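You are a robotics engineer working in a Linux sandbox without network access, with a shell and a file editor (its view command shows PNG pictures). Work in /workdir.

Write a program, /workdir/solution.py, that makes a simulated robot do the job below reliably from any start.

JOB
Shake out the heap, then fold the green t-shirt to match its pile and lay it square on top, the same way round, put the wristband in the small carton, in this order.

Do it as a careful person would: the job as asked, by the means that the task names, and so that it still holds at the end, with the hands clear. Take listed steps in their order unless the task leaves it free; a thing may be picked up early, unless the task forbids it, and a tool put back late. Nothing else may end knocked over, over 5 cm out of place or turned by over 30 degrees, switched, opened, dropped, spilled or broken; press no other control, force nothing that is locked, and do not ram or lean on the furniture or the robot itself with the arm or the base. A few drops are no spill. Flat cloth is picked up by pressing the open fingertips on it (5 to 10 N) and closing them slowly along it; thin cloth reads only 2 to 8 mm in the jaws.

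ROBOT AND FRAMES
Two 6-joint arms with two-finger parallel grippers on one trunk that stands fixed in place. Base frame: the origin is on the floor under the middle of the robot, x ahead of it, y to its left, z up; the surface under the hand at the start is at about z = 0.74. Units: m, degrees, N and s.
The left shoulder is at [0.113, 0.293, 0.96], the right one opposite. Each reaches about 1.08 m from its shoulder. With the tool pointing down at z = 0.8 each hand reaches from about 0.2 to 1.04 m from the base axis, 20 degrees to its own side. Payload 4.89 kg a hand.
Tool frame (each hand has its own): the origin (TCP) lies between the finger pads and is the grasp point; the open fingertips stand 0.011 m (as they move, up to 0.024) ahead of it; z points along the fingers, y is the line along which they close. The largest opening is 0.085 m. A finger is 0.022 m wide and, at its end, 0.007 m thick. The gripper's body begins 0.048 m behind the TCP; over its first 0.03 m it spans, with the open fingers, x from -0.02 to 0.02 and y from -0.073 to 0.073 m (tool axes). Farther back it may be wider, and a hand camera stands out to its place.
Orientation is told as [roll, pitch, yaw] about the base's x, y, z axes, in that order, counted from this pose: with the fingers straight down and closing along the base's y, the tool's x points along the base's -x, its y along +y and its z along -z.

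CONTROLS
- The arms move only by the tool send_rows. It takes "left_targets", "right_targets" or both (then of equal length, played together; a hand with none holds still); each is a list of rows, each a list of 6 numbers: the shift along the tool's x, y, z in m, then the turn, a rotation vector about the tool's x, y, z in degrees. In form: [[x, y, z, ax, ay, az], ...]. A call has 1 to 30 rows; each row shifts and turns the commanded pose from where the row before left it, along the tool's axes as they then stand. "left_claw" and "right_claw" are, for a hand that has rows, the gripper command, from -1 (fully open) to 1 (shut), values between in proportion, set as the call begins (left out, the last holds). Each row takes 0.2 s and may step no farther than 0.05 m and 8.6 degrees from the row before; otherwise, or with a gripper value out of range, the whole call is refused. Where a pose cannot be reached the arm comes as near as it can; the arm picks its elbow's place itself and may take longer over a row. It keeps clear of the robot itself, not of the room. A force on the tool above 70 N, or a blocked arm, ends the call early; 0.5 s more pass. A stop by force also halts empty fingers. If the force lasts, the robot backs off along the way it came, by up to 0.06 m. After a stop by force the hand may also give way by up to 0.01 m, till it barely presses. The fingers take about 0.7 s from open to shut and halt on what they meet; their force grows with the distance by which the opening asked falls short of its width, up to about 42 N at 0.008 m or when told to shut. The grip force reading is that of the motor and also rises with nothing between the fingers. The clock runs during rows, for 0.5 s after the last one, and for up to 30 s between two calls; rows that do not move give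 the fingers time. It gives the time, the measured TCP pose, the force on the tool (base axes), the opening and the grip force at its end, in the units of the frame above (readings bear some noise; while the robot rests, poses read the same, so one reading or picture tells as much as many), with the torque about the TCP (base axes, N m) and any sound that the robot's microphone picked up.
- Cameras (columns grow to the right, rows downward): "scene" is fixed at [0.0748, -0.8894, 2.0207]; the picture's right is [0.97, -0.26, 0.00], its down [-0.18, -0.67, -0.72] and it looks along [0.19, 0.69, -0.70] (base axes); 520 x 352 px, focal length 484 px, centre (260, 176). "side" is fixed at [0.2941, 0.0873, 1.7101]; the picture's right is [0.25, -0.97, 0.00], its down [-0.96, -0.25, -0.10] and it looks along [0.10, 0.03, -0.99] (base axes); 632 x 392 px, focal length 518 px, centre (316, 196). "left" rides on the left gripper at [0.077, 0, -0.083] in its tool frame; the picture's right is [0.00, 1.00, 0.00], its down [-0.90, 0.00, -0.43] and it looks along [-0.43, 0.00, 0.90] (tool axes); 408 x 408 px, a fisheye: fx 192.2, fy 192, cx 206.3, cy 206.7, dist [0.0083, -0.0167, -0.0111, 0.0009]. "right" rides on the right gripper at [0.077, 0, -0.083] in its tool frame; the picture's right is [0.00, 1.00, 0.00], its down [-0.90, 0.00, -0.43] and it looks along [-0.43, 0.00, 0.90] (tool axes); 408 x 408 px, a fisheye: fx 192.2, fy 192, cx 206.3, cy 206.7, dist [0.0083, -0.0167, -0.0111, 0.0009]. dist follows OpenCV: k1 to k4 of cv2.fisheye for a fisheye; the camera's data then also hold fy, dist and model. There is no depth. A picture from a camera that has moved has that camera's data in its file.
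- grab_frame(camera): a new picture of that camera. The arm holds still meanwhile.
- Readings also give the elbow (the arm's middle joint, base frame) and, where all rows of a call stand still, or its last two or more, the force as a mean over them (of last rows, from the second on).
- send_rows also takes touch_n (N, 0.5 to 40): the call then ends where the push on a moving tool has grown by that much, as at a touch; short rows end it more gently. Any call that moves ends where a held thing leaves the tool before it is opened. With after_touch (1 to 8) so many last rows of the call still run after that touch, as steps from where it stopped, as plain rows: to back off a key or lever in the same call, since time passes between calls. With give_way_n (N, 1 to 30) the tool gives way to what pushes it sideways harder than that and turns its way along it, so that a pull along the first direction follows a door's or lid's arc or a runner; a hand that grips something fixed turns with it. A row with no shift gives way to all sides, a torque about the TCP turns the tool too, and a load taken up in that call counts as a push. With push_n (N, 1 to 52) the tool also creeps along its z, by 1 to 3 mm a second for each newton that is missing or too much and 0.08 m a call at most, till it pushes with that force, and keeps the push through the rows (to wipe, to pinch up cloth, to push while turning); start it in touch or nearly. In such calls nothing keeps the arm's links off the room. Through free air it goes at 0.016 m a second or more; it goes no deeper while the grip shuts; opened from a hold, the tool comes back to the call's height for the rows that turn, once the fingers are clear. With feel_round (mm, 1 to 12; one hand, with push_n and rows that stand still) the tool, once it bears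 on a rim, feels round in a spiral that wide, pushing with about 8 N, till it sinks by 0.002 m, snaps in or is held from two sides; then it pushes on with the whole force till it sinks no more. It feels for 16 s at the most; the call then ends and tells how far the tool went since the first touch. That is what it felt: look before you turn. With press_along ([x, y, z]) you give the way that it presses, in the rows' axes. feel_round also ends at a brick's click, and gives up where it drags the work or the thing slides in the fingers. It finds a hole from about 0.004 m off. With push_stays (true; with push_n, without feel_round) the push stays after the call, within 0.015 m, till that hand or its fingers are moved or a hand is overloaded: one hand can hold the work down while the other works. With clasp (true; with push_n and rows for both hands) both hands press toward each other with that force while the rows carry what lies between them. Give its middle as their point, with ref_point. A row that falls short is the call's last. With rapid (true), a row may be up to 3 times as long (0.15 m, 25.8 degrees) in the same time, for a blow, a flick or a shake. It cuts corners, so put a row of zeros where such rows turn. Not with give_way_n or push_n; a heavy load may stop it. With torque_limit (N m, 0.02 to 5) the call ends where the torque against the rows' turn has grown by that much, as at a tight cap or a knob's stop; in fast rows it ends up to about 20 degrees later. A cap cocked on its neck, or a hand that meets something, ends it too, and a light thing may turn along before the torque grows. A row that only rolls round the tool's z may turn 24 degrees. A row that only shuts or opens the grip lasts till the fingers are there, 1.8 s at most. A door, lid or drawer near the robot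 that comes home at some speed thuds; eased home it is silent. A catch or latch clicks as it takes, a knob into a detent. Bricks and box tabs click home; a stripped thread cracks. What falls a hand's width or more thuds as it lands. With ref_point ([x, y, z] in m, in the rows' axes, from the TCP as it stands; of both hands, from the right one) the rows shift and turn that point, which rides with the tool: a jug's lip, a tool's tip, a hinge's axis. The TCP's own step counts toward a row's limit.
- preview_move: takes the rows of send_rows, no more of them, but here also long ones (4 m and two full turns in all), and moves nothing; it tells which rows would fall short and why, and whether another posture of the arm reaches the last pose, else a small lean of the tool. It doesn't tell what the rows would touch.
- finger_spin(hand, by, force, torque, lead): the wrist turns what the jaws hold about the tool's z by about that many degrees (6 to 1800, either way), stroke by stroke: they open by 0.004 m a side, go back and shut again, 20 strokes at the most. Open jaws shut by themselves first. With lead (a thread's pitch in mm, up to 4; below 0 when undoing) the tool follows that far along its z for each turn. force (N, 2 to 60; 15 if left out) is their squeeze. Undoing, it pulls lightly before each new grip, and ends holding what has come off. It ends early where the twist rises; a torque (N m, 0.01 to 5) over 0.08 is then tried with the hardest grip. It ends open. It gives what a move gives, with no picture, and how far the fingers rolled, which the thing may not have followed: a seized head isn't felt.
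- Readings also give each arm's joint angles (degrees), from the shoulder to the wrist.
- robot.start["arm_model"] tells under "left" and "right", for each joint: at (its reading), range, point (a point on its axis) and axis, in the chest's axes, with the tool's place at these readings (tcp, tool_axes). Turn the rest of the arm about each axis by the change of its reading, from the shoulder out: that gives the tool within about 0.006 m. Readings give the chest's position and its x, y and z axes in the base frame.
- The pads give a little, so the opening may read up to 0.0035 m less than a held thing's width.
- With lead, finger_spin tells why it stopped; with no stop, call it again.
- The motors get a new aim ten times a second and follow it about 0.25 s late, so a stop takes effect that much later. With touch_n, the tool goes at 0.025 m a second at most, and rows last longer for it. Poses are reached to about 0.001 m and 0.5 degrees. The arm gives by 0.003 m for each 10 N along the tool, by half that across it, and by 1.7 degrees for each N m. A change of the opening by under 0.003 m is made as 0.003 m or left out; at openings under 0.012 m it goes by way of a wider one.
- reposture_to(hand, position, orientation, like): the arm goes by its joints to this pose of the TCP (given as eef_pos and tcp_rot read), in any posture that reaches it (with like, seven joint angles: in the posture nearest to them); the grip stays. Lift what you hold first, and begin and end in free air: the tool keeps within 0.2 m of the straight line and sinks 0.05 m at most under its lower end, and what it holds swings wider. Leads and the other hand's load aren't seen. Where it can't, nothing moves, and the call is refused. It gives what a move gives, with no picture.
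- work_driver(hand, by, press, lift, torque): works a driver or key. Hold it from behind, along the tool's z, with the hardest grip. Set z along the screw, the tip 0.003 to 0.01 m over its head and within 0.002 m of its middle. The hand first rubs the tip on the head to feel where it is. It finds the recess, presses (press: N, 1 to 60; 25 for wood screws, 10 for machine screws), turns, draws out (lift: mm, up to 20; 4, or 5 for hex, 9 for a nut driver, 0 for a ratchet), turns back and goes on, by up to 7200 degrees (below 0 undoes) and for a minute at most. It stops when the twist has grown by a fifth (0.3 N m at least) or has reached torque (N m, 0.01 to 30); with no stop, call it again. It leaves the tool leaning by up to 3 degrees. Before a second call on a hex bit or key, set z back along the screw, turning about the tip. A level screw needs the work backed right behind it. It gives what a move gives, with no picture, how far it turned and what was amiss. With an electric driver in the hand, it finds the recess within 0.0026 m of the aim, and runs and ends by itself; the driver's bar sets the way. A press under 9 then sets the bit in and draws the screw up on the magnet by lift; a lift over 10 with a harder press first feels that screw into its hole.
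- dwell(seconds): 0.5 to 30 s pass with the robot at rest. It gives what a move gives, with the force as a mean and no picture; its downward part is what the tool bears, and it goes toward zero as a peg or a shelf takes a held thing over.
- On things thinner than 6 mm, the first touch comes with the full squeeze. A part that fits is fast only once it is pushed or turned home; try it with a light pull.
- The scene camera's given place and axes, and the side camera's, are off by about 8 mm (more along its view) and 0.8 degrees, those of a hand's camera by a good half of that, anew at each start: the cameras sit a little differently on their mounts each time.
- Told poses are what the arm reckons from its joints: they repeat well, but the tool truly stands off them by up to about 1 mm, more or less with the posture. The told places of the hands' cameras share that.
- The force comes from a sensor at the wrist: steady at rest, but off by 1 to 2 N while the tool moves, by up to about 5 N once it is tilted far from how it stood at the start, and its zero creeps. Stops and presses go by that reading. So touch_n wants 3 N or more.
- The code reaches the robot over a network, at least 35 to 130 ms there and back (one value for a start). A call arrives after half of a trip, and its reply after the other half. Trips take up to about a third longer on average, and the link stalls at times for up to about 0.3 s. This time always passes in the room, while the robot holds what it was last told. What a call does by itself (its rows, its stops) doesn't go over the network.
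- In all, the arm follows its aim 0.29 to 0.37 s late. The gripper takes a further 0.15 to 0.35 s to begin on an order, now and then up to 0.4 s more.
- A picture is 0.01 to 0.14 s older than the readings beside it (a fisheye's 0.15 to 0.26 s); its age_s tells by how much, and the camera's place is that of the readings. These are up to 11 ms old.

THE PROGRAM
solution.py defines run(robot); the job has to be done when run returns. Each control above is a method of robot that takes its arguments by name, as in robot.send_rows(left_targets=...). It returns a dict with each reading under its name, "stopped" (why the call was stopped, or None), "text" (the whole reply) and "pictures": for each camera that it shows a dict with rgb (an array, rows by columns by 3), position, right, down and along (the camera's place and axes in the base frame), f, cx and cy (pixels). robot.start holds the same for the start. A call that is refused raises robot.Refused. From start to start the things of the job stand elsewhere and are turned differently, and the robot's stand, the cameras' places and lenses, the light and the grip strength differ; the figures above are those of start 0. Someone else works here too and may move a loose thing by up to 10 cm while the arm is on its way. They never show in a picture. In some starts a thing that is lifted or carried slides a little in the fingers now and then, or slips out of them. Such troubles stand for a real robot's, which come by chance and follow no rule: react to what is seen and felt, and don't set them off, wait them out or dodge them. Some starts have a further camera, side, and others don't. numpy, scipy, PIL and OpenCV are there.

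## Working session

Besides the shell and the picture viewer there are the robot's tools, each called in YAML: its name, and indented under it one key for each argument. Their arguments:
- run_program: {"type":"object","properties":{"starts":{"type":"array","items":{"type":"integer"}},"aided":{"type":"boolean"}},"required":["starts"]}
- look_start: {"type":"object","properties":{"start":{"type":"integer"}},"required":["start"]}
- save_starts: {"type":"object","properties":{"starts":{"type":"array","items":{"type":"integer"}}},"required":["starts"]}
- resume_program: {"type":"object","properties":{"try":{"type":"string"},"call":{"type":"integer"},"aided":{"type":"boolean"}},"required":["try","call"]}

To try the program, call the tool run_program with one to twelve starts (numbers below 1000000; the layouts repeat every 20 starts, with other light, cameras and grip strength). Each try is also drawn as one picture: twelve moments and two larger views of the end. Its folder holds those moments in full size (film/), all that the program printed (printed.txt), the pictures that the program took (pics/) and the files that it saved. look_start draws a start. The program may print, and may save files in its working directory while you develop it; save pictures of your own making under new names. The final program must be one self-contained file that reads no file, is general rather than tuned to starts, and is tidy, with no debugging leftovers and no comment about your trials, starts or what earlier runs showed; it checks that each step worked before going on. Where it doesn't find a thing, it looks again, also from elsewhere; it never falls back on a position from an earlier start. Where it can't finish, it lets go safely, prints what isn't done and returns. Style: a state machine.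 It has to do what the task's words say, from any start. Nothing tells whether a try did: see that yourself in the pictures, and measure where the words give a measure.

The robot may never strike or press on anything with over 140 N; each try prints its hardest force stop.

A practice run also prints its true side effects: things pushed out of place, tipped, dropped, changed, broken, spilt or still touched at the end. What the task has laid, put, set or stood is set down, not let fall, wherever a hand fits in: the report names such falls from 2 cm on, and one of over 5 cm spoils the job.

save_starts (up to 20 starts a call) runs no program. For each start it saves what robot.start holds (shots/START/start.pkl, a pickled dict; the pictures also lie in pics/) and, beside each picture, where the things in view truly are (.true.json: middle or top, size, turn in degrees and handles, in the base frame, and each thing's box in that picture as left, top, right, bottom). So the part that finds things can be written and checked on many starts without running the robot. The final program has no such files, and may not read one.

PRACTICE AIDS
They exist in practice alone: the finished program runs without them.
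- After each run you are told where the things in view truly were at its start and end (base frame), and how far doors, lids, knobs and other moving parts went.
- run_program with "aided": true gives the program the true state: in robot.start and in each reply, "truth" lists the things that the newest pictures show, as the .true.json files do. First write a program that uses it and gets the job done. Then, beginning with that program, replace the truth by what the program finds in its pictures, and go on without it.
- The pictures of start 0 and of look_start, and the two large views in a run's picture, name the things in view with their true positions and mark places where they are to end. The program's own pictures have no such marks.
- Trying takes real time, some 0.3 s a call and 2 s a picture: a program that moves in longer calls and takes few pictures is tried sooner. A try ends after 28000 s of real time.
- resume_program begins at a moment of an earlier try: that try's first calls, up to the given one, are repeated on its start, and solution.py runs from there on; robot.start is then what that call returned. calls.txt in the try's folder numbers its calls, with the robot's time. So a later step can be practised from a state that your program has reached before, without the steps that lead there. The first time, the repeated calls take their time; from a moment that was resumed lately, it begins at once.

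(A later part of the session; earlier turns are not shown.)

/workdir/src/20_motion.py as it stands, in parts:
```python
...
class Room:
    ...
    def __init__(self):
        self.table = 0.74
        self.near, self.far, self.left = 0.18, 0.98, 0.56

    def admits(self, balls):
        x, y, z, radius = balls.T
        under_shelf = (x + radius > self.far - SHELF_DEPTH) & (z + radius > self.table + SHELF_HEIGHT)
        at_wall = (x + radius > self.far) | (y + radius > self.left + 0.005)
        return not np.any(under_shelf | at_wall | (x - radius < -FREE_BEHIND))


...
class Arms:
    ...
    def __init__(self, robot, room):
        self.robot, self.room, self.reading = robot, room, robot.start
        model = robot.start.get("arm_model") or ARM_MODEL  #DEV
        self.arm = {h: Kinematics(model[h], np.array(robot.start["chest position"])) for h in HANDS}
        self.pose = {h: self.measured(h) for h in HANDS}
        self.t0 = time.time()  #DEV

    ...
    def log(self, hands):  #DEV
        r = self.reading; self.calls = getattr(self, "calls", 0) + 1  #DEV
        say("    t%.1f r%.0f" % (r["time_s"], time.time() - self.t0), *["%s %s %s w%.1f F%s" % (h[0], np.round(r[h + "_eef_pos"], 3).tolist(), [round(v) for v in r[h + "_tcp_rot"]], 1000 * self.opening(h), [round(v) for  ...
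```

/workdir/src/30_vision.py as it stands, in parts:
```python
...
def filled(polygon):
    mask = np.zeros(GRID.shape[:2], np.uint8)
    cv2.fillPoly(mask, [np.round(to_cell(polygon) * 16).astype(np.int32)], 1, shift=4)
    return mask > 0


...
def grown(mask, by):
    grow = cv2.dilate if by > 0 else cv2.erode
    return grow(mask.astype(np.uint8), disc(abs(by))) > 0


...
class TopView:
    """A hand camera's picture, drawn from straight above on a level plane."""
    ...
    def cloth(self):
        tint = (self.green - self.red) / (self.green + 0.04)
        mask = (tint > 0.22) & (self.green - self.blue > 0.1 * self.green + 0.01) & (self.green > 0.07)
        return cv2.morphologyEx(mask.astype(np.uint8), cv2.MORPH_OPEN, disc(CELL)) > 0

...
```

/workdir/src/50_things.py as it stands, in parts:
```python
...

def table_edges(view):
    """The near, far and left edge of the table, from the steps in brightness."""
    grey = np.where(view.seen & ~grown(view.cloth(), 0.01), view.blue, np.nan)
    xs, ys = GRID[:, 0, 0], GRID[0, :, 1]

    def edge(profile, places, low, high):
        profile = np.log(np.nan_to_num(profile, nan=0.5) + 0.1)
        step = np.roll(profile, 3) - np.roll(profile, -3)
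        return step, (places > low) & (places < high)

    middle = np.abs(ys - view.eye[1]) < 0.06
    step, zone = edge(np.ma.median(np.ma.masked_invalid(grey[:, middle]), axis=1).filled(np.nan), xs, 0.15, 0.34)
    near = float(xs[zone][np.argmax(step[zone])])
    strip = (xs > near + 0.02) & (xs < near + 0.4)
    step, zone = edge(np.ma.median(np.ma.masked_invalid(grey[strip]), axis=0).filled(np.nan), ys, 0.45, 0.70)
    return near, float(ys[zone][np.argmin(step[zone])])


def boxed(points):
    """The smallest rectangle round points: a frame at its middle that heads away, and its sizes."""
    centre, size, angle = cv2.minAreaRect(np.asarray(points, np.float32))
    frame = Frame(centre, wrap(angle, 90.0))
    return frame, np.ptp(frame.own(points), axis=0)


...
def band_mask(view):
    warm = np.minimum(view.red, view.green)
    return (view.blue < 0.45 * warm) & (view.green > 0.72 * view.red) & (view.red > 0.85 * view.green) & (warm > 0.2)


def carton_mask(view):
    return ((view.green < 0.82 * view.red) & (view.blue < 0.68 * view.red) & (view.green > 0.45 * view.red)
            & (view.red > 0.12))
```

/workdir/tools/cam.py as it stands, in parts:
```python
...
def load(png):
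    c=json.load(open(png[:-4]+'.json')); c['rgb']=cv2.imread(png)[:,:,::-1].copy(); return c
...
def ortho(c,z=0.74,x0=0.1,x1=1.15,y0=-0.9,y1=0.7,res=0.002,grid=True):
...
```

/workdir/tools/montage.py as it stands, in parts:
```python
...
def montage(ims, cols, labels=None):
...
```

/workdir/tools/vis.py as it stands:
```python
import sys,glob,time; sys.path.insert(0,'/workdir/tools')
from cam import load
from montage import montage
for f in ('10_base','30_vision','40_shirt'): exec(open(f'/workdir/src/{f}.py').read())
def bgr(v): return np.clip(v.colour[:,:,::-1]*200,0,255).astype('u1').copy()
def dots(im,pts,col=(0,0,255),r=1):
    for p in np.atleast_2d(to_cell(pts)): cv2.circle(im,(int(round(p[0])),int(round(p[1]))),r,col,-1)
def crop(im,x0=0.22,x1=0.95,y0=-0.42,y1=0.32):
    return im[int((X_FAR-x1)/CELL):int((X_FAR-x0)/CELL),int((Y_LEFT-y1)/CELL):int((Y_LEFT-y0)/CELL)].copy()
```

```bash
cd /workdir && cat dev/lib0.py dev/e3.py && ls runs/004_start0 runs/004_start0/* && cat runs/004_start0/log.txt | head -50
```

```text
import time, pickle
import numpy as np, cv2
from scipy.spatial.transform import Rotation as Rot, Slerp
R0=np.diag([-1.,1.,-1.])
def rpy(r=0,p=0,y=0): return Rot.from_euler('xyz',[r,p,y],degrees=True).as_matrix()@R0
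def to_rpy(R): return Rot.from_matrix(R@R0).as_euler('xyz',degrees=True)
HANDS=('left','right')
def say(*a):
    with open('log.txt','a') as f: print(*a,file=f)
def claw_for(w): return float(np.clip(1-2*w/0.085,-1,1))
def shirt(res):
    for t in res.get('truth',[]):
        if t['name']=='green t-shirt': return t
def project(c,P):
    d=np.asarray(P,float)-np.asarray(c['position'])
    x=d@np.asarray(c['right']); y=d@np.asarray(c['down']); z=d@np.asarray(c['along'])
    if c.get('model')=='fisheye':
        r=np.hypot(x,y)+1e-12; t=np.arctan2(r,z); k=c['dist']; t2=t*t
        td=t*(1+t2*(k[0]+t2*(k[1]+t2*(k[2]+t2*k[3]))))
        return c['cx']+c['f']*td*x/r, c['cy']+c['fy']*td*y/r, t<1.25
    return c['cx']+c['f']*x/z, c['cy']+c['f']*y/z, z>0
def ortho(c,z=0.745,x0=0.2,x1=1.05,y0=-0.6,y1=0.4,res=0.002):
    xs=np.arange(x1,x0,-res); ys=np.arange(y1,y0,-res)
    X,Y=np.meshgrid(xs,ys,indexing='ij')
    u,v,ok=project(c,np.stack([X,Y,np.full_like(X,z)],-1)); u[~ok]=-10
    return cv2.remap(np.ascontiguousarray(c['rgb'][:,:,::-1]),u.astype('f4'),v.astype('f4'),cv2.INTER_CUBIC)

class Bot:
    def __init__(s,robot):
        s.r=robot; s.last=robot.start; s.t0=time.time(); s.n=0
    def pos(s,h): return np.array(s.last[h+'_eef_pos'],float)
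    def rot(s,h): return rpy(*s.last[h+'_tcp_rot'])
    def width(s,h): return s.last[h+'_gripper_width']
    def force(s,h): return np.array(s.last[h+'_contact_force'])
    def log(s,tag=''):
        l=s.last
        say('%s t=%.1f real=%.0f'%(tag,l['time_s'],time.time()-s.t0),*['%s %s %s w%.4f F%s'%(h[0],np.round(l[h+'_eef_pos'],3).tolist(),l[h+'_tcp_rot'],l[h+'_gripper_width'],l[h+'_contact_force']) for h in HANDS],l['stopped'] or '',[x for x in l['text'].split('\n') if ':' not in x or 'row' in x])
    def truth(s):
        for t in s.last.get('truth',[]) or []:
            if 'shirt' in t['name']: print('   truth',t)
    def send(s,**k):
        s.last=s.r.send_rows(**k); return s.last
    def follow(s,paths,claws=None,**opt):
        """paths: hand -> list of (p,R), equal length"""
        rows={}
        for h,path in paths.items():
            p,R=s.pos(h),s.rot(h); out=[]
            for q,Q in path:
                out.append([*(R.T@(q-p)),*Rot.from_matrix(R.T@Q).as_rotvec(degrees=True)]); p,R=q,Q
            rows[h]=[[float(v) for v in r] for r in out]
        n=len(next(iter(rows.values())))
        for i in range(0,n,30):
            k={h+'_targets':r[i:i+30] for h,r in rows.items()}
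            if claws: k.update({h+'_claw':c for h,c in claws.items()})
            s.send(**k,**opt)
            if s.last['stopped']: break
        return s.last
    def via(s,goals,step=0.048,turn=8.3,claws=None,**opt):
        """goals: list of dict hand->(p,R or None); a waypoint may have key 'step'"""
        hs=[h for h in HANDS if any(h in g for g in goals)]
        cur={h:(s.pos(h),s.rot(h)) for h in hs}; paths={h:[] for h in hs}
        for g in goals:
            st=g.get('step',step)
            tgt={}
            for h in hs:
                p,R=g.get(h,(None,None))
                tgt[h]=(cur[h][0] if p is None else np.array(p,float),cur[h][1] if R is None else R)
            n=g.get('n',1)
            for h in hs:
                n=max(n,np.linalg.norm(tgt[h][0]-cur[h][0])/st,np.degrees(Rot.from_matrix(cur[h][1].T@tgt[h][1]).magnitude())/turn)
            n=int(np.ceil(n))
            for h in hs:
                rv=Rot.from_matrix(cur[h][1].T@tgt[h][1]).as_rotvec()
                for i in range(1,n+1):
                    paths[h].append((cur[h][0]+(tgt[h][0]-cur[h][0])*i/n,cur[h][1]@Rot.from_rotvec(rv*i/n).as_matrix()))
            cur=tgt
        return s.follow(paths,claws,**opt)
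    def go(s,claws=None,step=0.048,opt={},**g): return s.via([g],step=step,claws=claws,**opt)
    def claw(s,n=1,opt={},**c):
        k={}
        for h,v in c.items(): k[h+'_targets']=[[0]*6]*n; k[h+'_claw']=v
        return s.send(**k,**opt)
    def pic(s,cam,tag=None):
        r=s.r.grab_frame(camera=cam); T=shirt(r)
        if T: s.T=T; say('   truth',T['own_corners'],T['neck'],T['lies_open'],T['top_z'])
        c=r['pictures'][cam]
        if tag:
            im=ortho(c)
            if T:
                for k,p in enumerate(T['own_corners']+[T['neck']]):
                    cv2.circle(im,(int((0.4-p[1])/0.002),int((1.05-p[0])/0.002)),3,[(0,0,255),(255,0,255),(255,0,0),(255,255,0),(0,255,255)][k],-1)
            s.n+=1; cv2.imwrite('o%02d_%s.png'%(s.n,tag),im)
        return c
def yaw_for(d,lo=-90): return (np.degrees(np.arctan2(d[1],d[0]))-90-lo)%180+lo
def pinch(b,**g):
    """g: hand=(edge point, inward dir)"""
    P={h:np.array(p[:2])+0.010*np.array(d) for h,(p,d) in g.items()}; R={h:rpy(0,0,yaw_for(d)) for h,(p,d) in g.items()}
    b.via([{h:([*P[h],0.88],R[h]) for h in g},{h:([*P[h],0.78],R[h]) for h in g},dict({h:([*P[h],0.763],R[h]) for h in g},step=0.01)],claws={h:claw_for(0.045) for h in g}); b.log('down')
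    b.claw(**{h:1 for h in g}); b.log('shut')
def unit(v): v=np.array(v[:2],float); return v/np.linalg.norm(v)
LOOKL=([0.6,0.10,1.15],rpy()); PARKR=([0.55,-0.35,1.15],rpy())
def run(robot):
    b=Bot(robot); T=shirt(robot.start)
    c=np.array(T['centre']); oc=np.array(T['own_corners'])
    k=np.argmax(np.linalg.norm(oc[:,:2]-c[:2],axis=1)); p=oc[k]
    b.go(left=([0.6,0.25,1.12],rpy()))
    pinch(b,right=(p,unit(c-p)))
    b.via([dict(right=(b.pos('right')+[0,0,0.15],None)),dict(right=([0.56,0.0,1.29],rpy())),dict(n=2),dict(right=([0.68,-0.45,0.80],None))]); b.log('laid')
    b.go(left=LOOKL); b.pic('left','line')
    T=b.T; oc=np.array(T['own_corners']); k=np.argmax(oc[:,1]); p=oc[k]; say('far corner',k)
    pinch(b,left=(p,unit(np.array(T['centre'])-p)))
    L=np.linalg.norm(b.pos('left')-b.pos('right')); say('L',L)
    b.via([dict(left=(b.pos('left')+[0,0,0.15],None),right=(b.pos('right')+[0,0,0.15],None)),dict(left=([0.7,-0.05+L/2,1.15],rpy()),right=([0.7,-0.05-L/2,1.15],rpy()))]); b.log('up')
    for i in range(3):
        L+=0.015
        b.go(left=([0.7,-0.05+L/2,1.15],None),right=([0.7,-0.05-L/2,1.15],None)); b.log('stretch %.3f'%L)
        if b.force('right')[1]-b.force('left')[1]>5: break
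    b.pic('side'); b.pic('left')
    b.via([dict(left=([0.8,-0.05+L/2,1.08],None),right=([0.8,-0.05-L/2,1.08],None)),dict(left=([0.5,-0.05+L/2,0.8],None),right=([0.5,-0.05-L/2,0.8],None)),dict(left=([0.46,-0.05+L/2,0.775],None),right=([0.46,-0.05-L/2,0.775],None))]); b.log('laid2')
    b.claw(left=0,right=0)
    b.via([dict(left=(b.pos('left')+[0,0,0.15],None),right=(b.pos('right')+[0,0,0.15],None)),dict(left=LOOKL,right=PARKR)]); b.pic('left','diag');  b.pic('right','diag')
    T=b.T; oc=np.array(T['own_corners']); A,B=(oc[0],oc[1]) if oc[0][1]>oc[1][1] else (oc[1],oc[0]); c=np.array(T['centre'])
    pinch(b,left=(A,unit(c-A)),right=(B,unit(c-B)))
    L=np.linalg.norm(b.pos('left')-b.pos('right')); say('L',L)
    b.via([dict(left=(b.pos('left')+[0,0,0.15],None),right=(b.pos('right')+[0,0,0.15],None)),dict(left=([0.62,-0.03+L/2,1.25],rpy()),right=([0.62,-0.03-L/2,1.25],rpy()))]); b.log('up')
    for i in range(8):
        L+=0.015
        b.go(left=([0.62,-0.03+L/2,1.25],None),right=([0.62,-0.03-L/2,1.25],None)); b.log('stretch %.3f'%L)
        if b.force('right')[1]-b.force('left')[1]>5: break
    b.pic('side'); b.pic('left')
    b.via([dict(left=([0.8,-0.03+L/2,1.12],None),right=([0.8,-0.03-L/2,1.12],None),step=0.12),dict(n=1),dict(left=([0.45,-0.03+L/2,0.82],None),right=([0.45,-0.03-L/2,0.82],None),step=0.08),dict(left=([0.38,-0.03+L/2,0.775],None),right=([0.38,-0.03-L/2,0.775],None))],rapid=True); b.log('laid3')
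    b.claw(left=0,right=0)
    b.via([dict(left=(b.pos('left')+[0,0,0.15],None),right=(b.pos('right')+[0,0,0.15],None)),dict(left=LOOKL,right=PARKR)]); b.pic('left','hem');  b.pic('right','hem')
    b.log('end')
runs/004_start0/calls.txt
runs/004_start0/film.png
runs/004_start0/log.txt
runs/004_start0/o01_line.png
runs/004_start0/o02_diag.png
runs/004_start0/o03_diag.png
runs/004_start0/o04_hem.png
runs/004_start0/o05_hem.png
runs/004_start0/printed.txt
runs/004_start0/solution.py

runs/004_start0:
calls.txt
film
film.png
log.txt
o01_line.png
o02_diag.png
o03_diag.png
o04_hem.png
o05_hem.png
pics
printed.txt
solution.py

runs/004_start0/film:
00_0s.png
01_5s.png
02_11s.png
03_18s.png
04_24s.png
05_30s.png
06_30s.png
07_35s.png
08_45s.png
09_51s.png
10_56s.png
11_58s.png

runs/004_start0/pics:
000_left.json
000_left.png
000_right.json
000_right.png
000_scene.json
000_scene.png
000_side.json
000_side.png
009_left.json
009_left.png
018_side.json
018_side.png
019_left.json
019_left.png
024_left.json
024_left.png
025_right.json
025_right.png
032_side.json
032_side.png
033_left.json
033_left.png
038_left.json
038_left.png
039_right.json
039_right.png
down t=5.3 real=8 l [0.6, 0.251, 1.121] [0.0, 0.0, 0.0] w0.0851 F[-0.3, 0.2, 0.9] r [0.464, -0.119, 0.765] [0.3, 0.0, 5.2] w0.0451 F[0.5, -1.2, 4.1]  []
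shut t=11.0 real=62 l [0.599, 0.251, 1.121] [0.0, 0.0, 0.0] w0.0851 F[-0.6, -0.2, 0.7] r [0.464, -0.118, 0.767] [0.4, 0.0, 5.3] w0.0063 F[-0.8, 1.5, 9.8]  []
laid t=17.7 real=128 l [0.6, 0.251, 1.121] [0.0, 0.0, 0.0] w0.0851 F[-1.1, 0.6, 0.5] r [0.678, -0.452, 0.798] [-0.2, 0.1, -0.1] w0.0038 F[-0.2, -0.3, 0.1]  []
   truth [[0.615, 0.005, 0.742], [0.589, -0.135, 0.745], [0.681, -0.452, 0.778], [0.486, -0.025, 0.744]] [0.581, -0.246, 0.742] 0.35 0.794
far corner 0
down t=22.6 real=182 l [0.617, -0.007, 0.766] [-0.6, -0.2, 3.8] w0.0455 F[-2.5, -0.1, 7.6] r [0.678, -0.451, 0.798] [-0.1, 0.1, -0.1] w0.0038 F[-0.1, -0.1, 0.1]  []
shut t=24.3 real=200 l [0.617, -0.008, 0.769] [-0.6, -0.6, 3.6] w0.0038 F[0.8, -1.7, 10.3] r [0.678, -0.451, 0.798] [-0.1, 0.1, -0.1] w0.0038 F[0.1, 0.2, 0.1]  []
L 0.4487255285806681
up t=28.3 real=245 l [0.703, 0.172, 1.145] [0.4, 0.8, 0.2] w0.0035 F[-0.2, -0.3, 0.4] r [0.7, -0.273, 1.149] [-0.3, 0.0, -0.1] w0.0038 F[-0.3, -0.9, -0.2]  []
stretch 0.464 t=30.1 real=261 l [0.7, 0.183, 1.15] [0.4, 0.8, 0.2] w0.0035 F[-1.1, -0.6, 0.7] r [0.7, -0.282, 1.15] [-0.3, 0.0, 0.0] w0.0038 F[0.2, 0.0, -0.5]  []
stretch 0.479 t=31.0 real=270 l [0.7, 0.19, 1.15] [0.3, 0.8, 0.2] w0.0035 F[-0.7, -0.4, -0.3] r [0.699, -0.289, 1.15] [-0.3, 0.0, 0.0] w0.0038 F[-0.3, 0.8, -0.1]  []
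stretch 0.494 t=31.9 real=279 l [0.7, 0.197, 1.151] [0.3, 0.8, 0.2] w0.0035 F[-0.1, -1.6, 1.4] r [0.7, -0.297, 1.15] [-0.3, 0.0, 0.0] w0.0038 F[0.6, 1.0, 0.0]  []
   truth [[0.699, 0.198, 1.123], [0.711, -0.004, 0.904], [0.703, -0.297, 1.13], [0.683, 0.117, 0.865]] [0.695, -0.154, 0.918] 0.16 1.156
   truth [[0.699, 0.198, 1.123], [0.711, -0.004, 0.904], [0.703, -0.297, 1.13], [0.683, 0.118, 0.865]] [0.695, -0.154, 0.918] 0.16 1.156
laid2 t=35.4 real=318 l [0.461, 0.198, 0.774] [0.3, 0.4, 0.2] w0.0035 F[-0.5, 0.3, 2.0] r [0.46, -0.296, 0.776] [-0.3, -0.1, 0.0] w0.0038 F[-0.4, -0.3, -1.1]  []
   truth [[0.46, 0.207, 0.744], [0.671, 0.004, 0.746], [0.472, -0.295, 0.75], [0.706, 0.126, 0.746]] [0.65, -0.151, 0.742] 0.54 0.791
   truth [[0.46, 0.207, 0.744], [0.671, 0.004, 0.746], [0.472, -0.295, 0.75], [0.706, 0.126, 0.746]] [0.65, -0.151, 0.742] 0.54 0.791
down t=44.7 real=375 l [0.465, 0.198, 0.768] [-0.4, -0.2, 18.7] w0.0465 F[-0.8, -1.5, 11.1] r [0.663, 0.004, 0.766] [0.2, 0.4, -75.4] w0.0451 F[0.6, -0.5, 2.8]  []
shut t=47.2 real=414 l [0.466, 0.198, 0.77] [-0.3, -0.5, 18.6] w0.0046 F[0.6, -0.1, 15.8] r [0.662, 0.005, 0.768] [0.1, 0.5, -75.4] w0.0046 F[-2.1, -0.2, 6.3]  []
L 0.27599827898014145
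up t=50.7 real=456 l [0.623, 0.106, 1.242] [-0.2, 0.4, 0.2] w0.0038 F[-1.4, -1.6, 0.3] r [0.62, -0.167, 1.247] [-0.1, 0.0, -0.1] w0.0046 F[1.5, 2.2, -0.9]  []
stretch 0.291 t=51.6 real=466 l [0.621, 0.115, 1.25] [-0.2, 0.7, 0.2] w0.0038 F[-1.9, -5.3, 0.6] r [0.62, -0.174, 1.251] [0.0, 0.0, -0.1] w0.0046 F[0.9, 5.6, -0.4]  []
   truth [[0.62, 0.116, 1.224], [0.624, -0.173, 1.242], [0.612, -0.196, 0.868], [0.649, -0.102, 1.174]] [0.702, -0.149, 1.109] 0.13 1.253
   truth [[0.62, 0.116, 1.224], [0.624, -0.173, 1.242], [0.616, -0.197, 0.868], [0.65, -0.102, 1.175]] [0.7, -0.144, 1.109] 0.13 1.253
laid3 t=53.1 real=483 l [0.769, 0.113, 1.145] [-0.4, 1.3, 0.0] w0.0038 F[-0.9, -3.7, 1.4] r [0.771, -0.173, 1.142] [0.4, 0.8, -0.1] w0.0046 F[1.1, 3.5, -0.4] stopped in row 4 (left hand): the arm was blocked; the commanded pose is now the measured one ['the left wrist leant on something, up to 560 N', 'stopped in row 4 (left hand): the arm was blocked; the commanded pose is now the measured one']
   truth [[0.835, 0.18, 0.753], [0.714, -0.078, 0.756], [0.775, -0.186, 0.747], [0.824, -0.072, 0.761]] [0.767, -0.169, 0.753] 0.26 0.805
   truth [[0.835, 0.18, 0.753], [0.714, -0.078, 0.756], [0.775, -0.186, 0.747], [0.824, -0.072, 0.761]] [0.767, -0.169, 0.753] 0.26 0.805
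end t=56.4 real=517 l [0.77, 0.112, 1.16] [-0.5, 0.7, 0.0] w0.0420 F[3.2, 0.6, 3.5] r [0.769, -0.173, 1.142] [0.4, 1.2, -0.3] w0.0423 F[1.1, -0.4, -0.2] stopped in row 2 (left hand): the arm was blocked (hand on something outside); the commanded pose is now the measured one ['left hand out of reach, approached as far as the arm can: row 2 (row 2: joint 3 at its end (1 is at the shoulder); short by 0.029 m and 0.0 degrees)', 'the left wrist leant on something, up to 124 N', 'stopped in row 2 (left hand): the arm was blocked (hand on something outside); the commanded pose is now the measured one']
```

View /workdir/start0/pics/000_side.png

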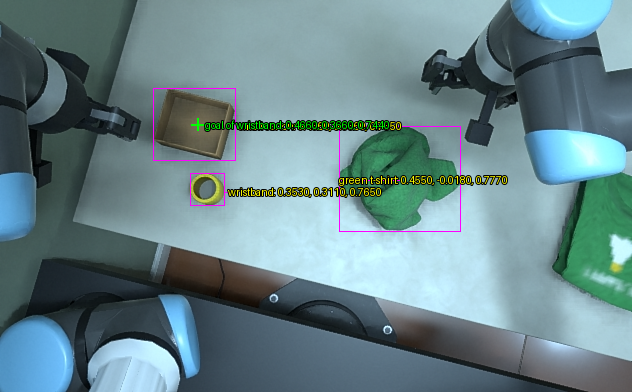

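View /workdir/start0/pics/000_scene.png

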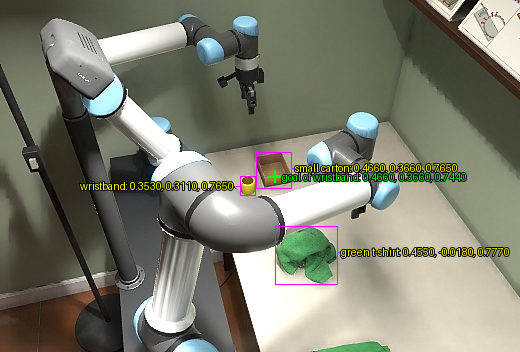

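```bash
cd /workdir && cat tools/cam.py tools/montage.py && python tools/montage.py tmp/m.png 4 0.8 runs/004_start*/o02_diag.png && python - <<'E'
import sys; sys.path.insert(0,'tools')
from vis import *
ims=[]
for s in (0,1,2,3,4,5,6,7):
    c=load(f'shots/{s}/pics/000_right.png') if False else None
import os
print(os.listdir('shots/0'), os.listdir('shots/0/pics'))
E
```

```text
import numpy as np, cv2, json, pickle
def load(png):
    c=json.load(open(png[:-4]+'.json')); c['rgb']=cv2.imread(png)[:,:,::-1].copy(); return c
def project(c,P):
    d=np.asarray(P,float)-np.asarray(c['position'])
    x=d@np.asarray(c['right']); y=d@np.asarray(c['down']); z=d@np.asarray(c['along'])
    if c.get('model')=='fisheye':
        r=np.hypot(x,y)+1e-12; t=np.arctan2(r,z); k=c['dist']; t2=t*t
        td=t*(1+t2*(k[0]+t2*(k[1]+t2*(k[2]+t2*k[3]))))
        ok=t<1.25
        return c['cx']+c['f']*td*x/r, c['cy']+c['fy']*td*y/r, ok
    return c['cx']+c['f']*x/z, c['cy']+c['f']*y/z, z>0
def ortho(c,z=0.74,x0=0.1,x1=1.15,y0=-0.9,y1=0.7,res=0.002,grid=True):
    xs=np.arange(x1,x0,-res); ys=np.arange(y1,y0,-res)
    X,Y=np.meshgrid(xs,ys,indexing='ij')
    u,v,ok=project(c,np.stack([X,Y,np.full_like(X,z)],-1))
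    u[~ok]=-10
    im=cv2.remap(np.ascontiguousarray(c['rgb'][:,:,::-1]),u.astype('f4'),v.astype('f4'),cv2.INTER_CUBIC)
    if grid:
        for x in np.arange(np.ceil(x0*10),x1*10)/10:
            r=int(round((x1-x)/res)); im[r:r+1,::4]=(255,0,0); cv2.putText(im,'%.1f'%x,(0,r),0,0.4,(0,0,255),1)
        for y in np.arange(np.ceil(y0*10),y1*10)/10:
            r=int(round((y1-y)/res)); im[::4,r:r+1]=(255,0,0); cv2.putText(im,'%.1f'%y,(r,10),0,0.4,(0,0,255),1)
    return im
def ray(c,u,v):
    if c.get('model')=='fisheye':
        a=(u-c['cx'])/c['f']; b=(v-c['cy'])/c['fy']; td=np.hypot(a,b)+1e-12; k=c['dist']; t=td
        for _ in range(8):
            t2=t*t; t=td/(1+t2*(k[0]+t2*(k[1]+t2*(k[2]+t2*k[3]))))
        d=np.array([np.sin(t)*a/td,np.sin(t)*b/td,np.cos(t)])
    else: d=np.array([(u-c['cx'])/c['f'],(v-c['cy'])/c['f'],1.])
    d=d[0]*np.array(c['right'])+d[1]*np.array(c['down'])+d[2]*np.array(c['along'])
    return d/np.linalg.norm(d)
def hit(c,u,v,axis=2,val=0.74):
    d=ray(c,u,v); p=np.array(c['position']); return p+d*(val-p[axis])/d[axis]
import sys, cv2, numpy as np
def montage(ims, cols, labels=None):
    h=max(i.shape[0] for i in ims); w=max(i.shape[1] for i in ims)
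    rows=(len(ims)+cols-1)//cols
    M=np.zeros((rows*h,cols*w,3),np.uint8)
    for k,i in enumerate(ims):
        if i.ndim==2: i=np.dstack([i]*3)
        i=i.copy()
        if labels: cv2.putText(i,str(labels[k]),(4,16),cv2.FONT_HERSHEY_SIMPLEX,0.5,(0,0,255),1,cv2.LINE_AA)
        M[(k//cols)*h:(k//cols)*h+i.shape[0],(k%cols)*w:(k%cols)*w+i.shape[1]]=i
    return M
if __name__=='__main__':
    out=sys.argv[1]; cols=int(sys.argv[2]); sc=float(sys.argv[3]); fs=sys.argv[4:]
    ims=[cv2.resize(cv2.imread(f),None,fx=sc,fy=sc,interpolation=cv2.INTER_AREA if sc<1 else cv2.INTER_CUBIC) for f in fs]
    cv2.imwrite(out,montage(ims,cols,[f.replace('/pics','')[-28:] for f in fs]))
['start.pkl', 'pics'] ['000_scene.png', '000_left.json', '000_left.png', '000_side.true.json', '000_scene.json', '000_scene.true.json', '000_right.true.json', '000_right.png', '000_left.true.json', '000_side.json', '000_right.json', '000_side.png']
```

View /workdir/tmp/m.png

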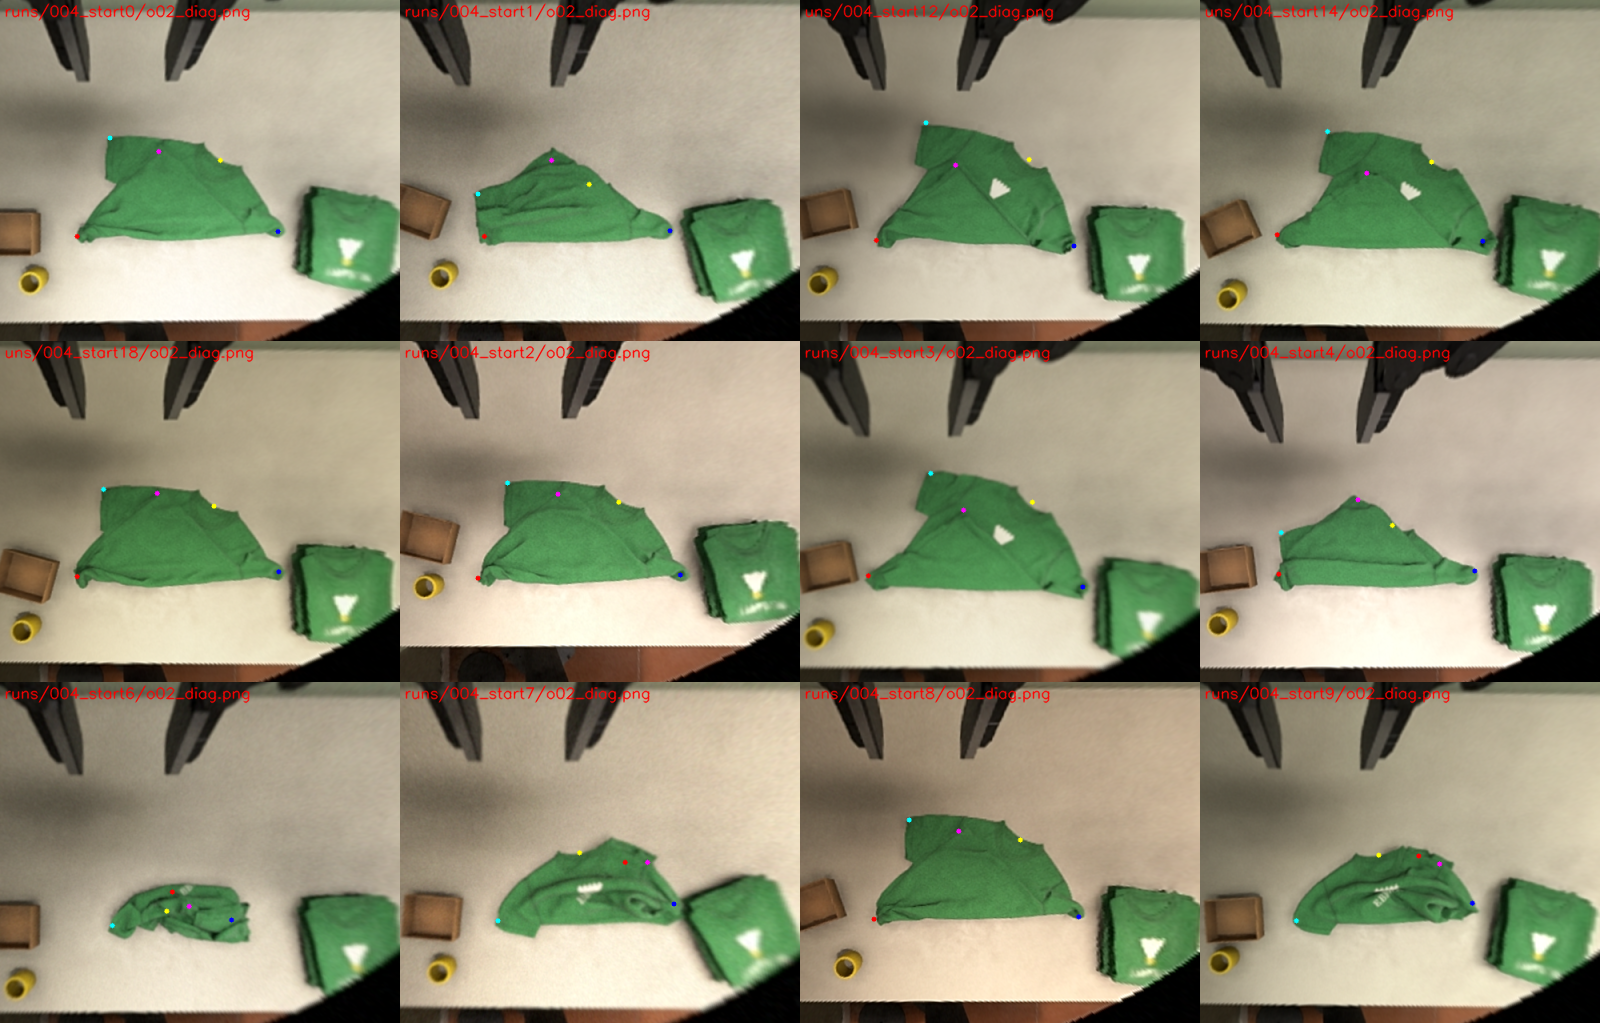

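```bash
cd /workdir && grep -H "^L \|far corner" runs/004_start*/log.txt | awk '{printf "%s ", $0} NR%3==0{print ""}' | sed 's/runs.004_//g; s/.log.txt//g' | cut -c1-120; python - <<'E'
import json,glob
import numpy as np
for s in range(20):
    T={}
    for f in glob.glob(f'shots/{s}/pics/*.true.json'):
        d=json.load(open(f))
        L=d if isinstance(d,list) else d.get('things',d)
        for t in L:
            T[(t['name'],tuple(t.get('centre',t.get('top',[0]))))]=t
    if s==0:
        for t in T.values(): print(t)
    out=[]
    for (n,c),t in sorted(T.items()):
        if n in('folded green t-shirt','wristband','small carton'): out.append('%s %s %s'%(n[:4],np.round(c,3).tolist(),t.get('yaw',t.get('turn'))))
    print(s,*out)
E
```

```text
start0:far corner 0 start0:L 0.4487255285806681 start0:L 0.27599827898014145 
start1:far corner 0 start1:L 0.42403925525828384 start1:L 0.23374905347401942 
start12:far corner 0 start12:L 0.44397245410047687 start12:L 0.25489183980661284 
start14:far corner 0 start14:L 0.47162889012442827 start14:L 0.2582811259074112 
start18:far corner 0 start18:L 0.4477636206750164 start18:L 0.27435409601462124 
start2:far corner 0 start2:L 0.4395583465252366 start2:L 0.27359760598367816 
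start3:far corner 0 start3:L 0.4800011979151719 start3:L 0.27487426216363003 
start4:far corner 0 start4:L 0.4254811276660811 start4:L 0.25629336706204475 
start6:far corner 3 start6:L 0.2759676430308452 start6:L 0.0864107053552973 
start7:far corner 3 start7:L 0.3726057165422989 start7:L 0.08105313072300166 
start8:far corner 0 start8:L 0.4432038357234739 start8:L 0.2866623623707863 
start9:far corner 3 start9:L 0.3732760640598322 start9:L 0.09473109310041766 
{'name': 'green t-shirt', 'centre': [0.455, -0.018, 0.777], 'corners': [[0.358, -0.019, 0.806], [0.477, -0.143, 0.75], [0.562, -0.016, 0.743], [0.435, 0.081, 0.754]], 'top_z': 0.859, 'own_corners': [[0.443, 0.05, 0.742], [0.473, 0.005, 0.742], [0.465, -0.129, 0.741], [0.392, -0.004, 0.745]], 'lies_open': 0.16, 'neck': [0.448, -0.052, 0.797], 'box': [26, 162, 80, 231]}
{'name': 'wristband', 'centre': [0.353, 0.311, 0.765], 'size': [0.055, 0.052, 0.05], 'yaw': -90.0, 'tilt': 0, 'foot_top_z': [0.74, 0.79], 'box': [139, 134, 172, 165]}
{'name': 'band carton', 'top': [0.466, 0.366, 0.744], 'size': [0.114, 0.094], 'yaw': -90.0}
{'name': 'small carton', 'centre': [0.466, 0.366, 0.765], 'size': [0.12, 0.1, 0.05], 'yaw': -90.0, 'tilt': 0, 'foot_top_z': [0.74, 0.79], 'box': [154, 175, 214, 226]}
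0 smal [0.466, 0.366, 0.765] -90.0 wris [0.353, 0.311, 0.765] -90.0
1 smal [0.516, 0.341, 0.765] -110.0 wris [0.364, 0.278, 0.765] -113.0
2 smal [0.557, 0.324, 0.765] -104.0 wris [0.443, 0.319, 0.765] -102.0
3 smal [0.493, 0.296, 0.765] -70.0 wris [0.331, 0.339, 0.765] -94.0
4 smal [0.49, 0.327, 0.765] -83.0 wris [0.363, 0.336, 0.765] -88.0
5 smal [0.472, 0.359, 0.765] -110.0 wris [0.314, 0.281, 0.765] -94.0
6 smal [0.454, 0.364, 0.765] -90.0 wris [0.317, 0.339, 0.765] -106.0
7 smal [0.465, 0.31, 0.765] -95.0 wris [0.341, 0.287, 0.765] -93.0
8 smal [0.484, 0.363, 0.765] -71.0 wris [0.342, 0.277, 0.765] -105.0
9 smal [0.456, 0.303, 0.765] -86.0 wris [0.358, 0.327, 0.765] -85.0
10 smal [0.501, 0.356, 0.765] -61.0 wris [0.32, 0.301, 0.765] -91.0
11 smal [0.514, 0.293, 0.765] -86.0 wris [0.339, 0.308, 0.765] -69.0
12 smal [0.512, 0.328, 0.765] -77.0 wris [0.349, 0.336, 0.765] -121.0
13 smal [0.533, 0.443, 0.765] -75.0 wris [0.38, 0.408, 0.765] -78.0
14 smal [0.482, 0.329, 0.765] -65.0 wris [0.321, 0.315, 0.765] -97.0
15 smal [0.47, 0.353, 0.765] -71.0 wris [0.335, 0.302, 0.765] -119.0
16 smal [0.495, 0.312, 0.765] -104.0 wris [0.319, 0.338, 0.765] -73.0
17 smal [0.432, 0.293, 0.765] -81.0 wris [0.319, 0.274, 0.765] -84.0
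18 smal [0.461, 0.325, 0.765] -105.0 wris [0.335, 0.325, 0.765] -90.0
19 smal [0.472, 0.297, 0.765] -125.0 wris [0.317, 0.274, 0.765] -70.0
```

```bash
cd /workdir && python - <<'E'
import re
p='src/20_motion.py'; s=open(p).read()
s=s.replace('''        model = robot.start.get("arm_model") or ARM_MODEL  #DEV
''','''        model = robot.start["arm_model"]  #FINAL
        model = robot.start.get("arm_model") or ARM_MODEL  #DEV
''')
s=s.replace("self.near, self.far, self.left = 0.18, 0.98, 0.56","self.near, self.far, self.left = 0.18, 0.98, 0.68")
s=s.replace("(y + radius > self.left + 0.005)","(y + radius > self.left + 0.015)")
open(p,'w').write(s)
p='src/50_things.py'; s=open(p).read()
a=s.index('def table_edges'); b=s.index('def boxed')
s=s[:a]+'''def table_edges(view):
    """The near and the left edge of the table, from the steps in brightness."""
    grey = np.ma.masked_array(np.log(view.blue + 0.1), ~view.seen | grown(view.cloth(), 0.01))
    xs, ys = GRID[:, 0, 0], GRID[0, :, 1]

    def drop(profile):
        return (np.roll(profile, 3) - np.roll(profile, -3)).filled(0.0)

    step = drop(np.ma.median(grey[:, np.abs(ys - view.eye[1]) < 0.2], axis=1)) * ((xs > 0.14) & (xs < 0.36))
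    first = np.argmax(step > 0.5 * step.max())
    near = float(xs[first + np.argmax(step[first:first + 6])])
    step = -drop(np.ma.median(grey[(xs > near + 0.02) & (xs < near + 0.4)], axis=0)) * ((ys > 0.45) & (ys < 0.7))
    return near, float(ys[np.argmax(step)])


'''+s[b:]
open(p,'w').write(s)
E
sed -i "s/('10_base','30_vision','40_shirt')/('10_base','30_vision','40_shirt','50_things')/" tools/vis.py
cat > tmp/t1.py <<'E'
import sys; sys.path.insert(0,'tools')
from vis import *
ims=[]
for s in range(20):
    c=load(f'shots/{s}/pics/000_left.png'); v=TopView(c,0.74)
    print(s,np.round(table_edges(v),3),end='; ')
for f in sorted(glob.glob('runs/004_*/pics/*_left.png')):
    if '000' in f: continue
    c=load(f)
    if abs(c['position'][1]-0.1)>0.01 or abs(c['position'][0]-0.523)>0.01: continue
    v=TopView(c,0.74); print(f[9:24],np.round(table_edges(v),3),end='; ')
    if len(ims)<12 and '009' in f:
        im=bgr(v); b=band_mask(v); k=carton_mask(v)
        im2=im.copy(); im2[b]=(0,0,255); im2[k]=(255,0,0)
        ims.append(np.hstack([cv2.resize(crop(i,0.2,0.65,0.18,0.5),None,fx=1.2,fy=1.2) for i in (im,im2)]))
cv2.imwrite('tmp/m.png',montage(ims,4))
E
python tmp/t1.py
```

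```text
0 [0.24  0.542]; 1 [0.236 0.552]; 2 [0.288 0.546]; 3 [0.23  0.552]; 4 [0.23  0.544]; 5 [0.184 0.546]; 6 [0.224 0.546]; 7 [0.232 0.546]; 8 [0.248 0.544]; 9 [0.236 0.546]; 10 [0.234 0.546]; 11 [0.23  0.538]; 12 [0.242 0.542]; 13 [0.206 0.64 ]; 14 [0.232 0.542]; 15 [0.192 0.548]; 16 [0.234 0.544]; 17 [0.19  0.536]; 18 [0.24  0.544]; 19 [0.224 0.548]; start0/pics/009 [0.242 0.54 ]; start0/pics/024 [0.242 0.542]; start1/pics/008 [0.238 0.55 ]; start1/pics/021 [0.242 0.552]; start12/pics/00 [0.244 0.538]; start12/pics/02 [0.246 0.538]; start14/pics/00 [0.234 0.536]; start14/pics/02 [0.234 0.536]; start18/pics/00 [0.24  0.544]; start18/pics/02 [0.24  0.546]; start2/pics/008 [0.284 0.544]; start2/pics/023 [0.284 0.546]; start2/pics/037 [0.286 0.548]; start3/pics/008 [0.228 0.546]; start3/pics/023 [0.228 0.548]; start4/pics/008 [0.23  0.542]; start4/pics/023 [0.23 0.54]; start6/pics/008 [0.22 0.55]; start6/pics/023 [0.22 0.55]; start7/pics/008 [0.23  0.548]; start7/pics/023 [0.23  0.548]; start8/pics/008 [0.248 0.54 ]; start8/pics/023 [0.248 0.54 ]; start9/pics/008 [0.238 0.544]; start9/pics/024 [0.238 0.548]; 
```

View /workdir/tmp/m.png

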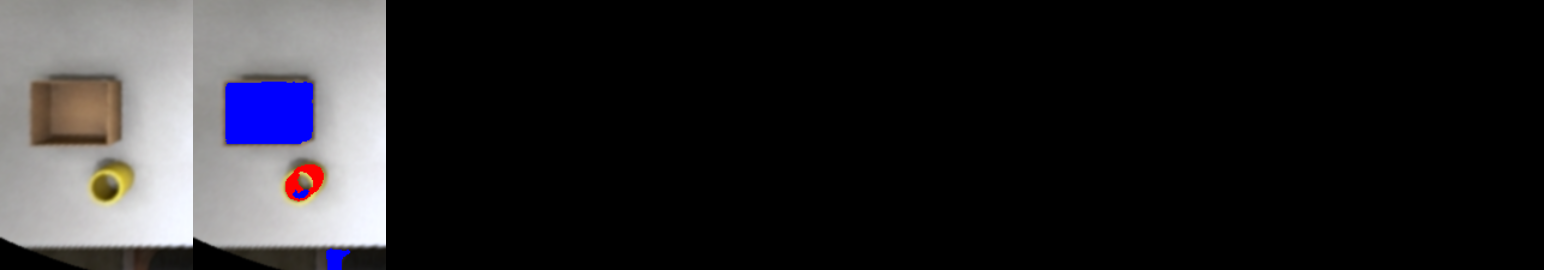

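```bash
cd /workdir && python - <<'E'
import sys; sys.path.insert(0,'tools')
from cam import *
from montage import montage
ims=[]
for s,cam in ((13,'left'),(13,'right'),(2,'left'),(2,'right')):
    ims.append(ortho(load(f'shots/{s}/pics/000_{cam}.png'),res=0.003,y0=-0.8,y1=0.75))
cv2.imwrite('tmp/m.png',montage(ims,2))
E
```

```text
(no output)
```

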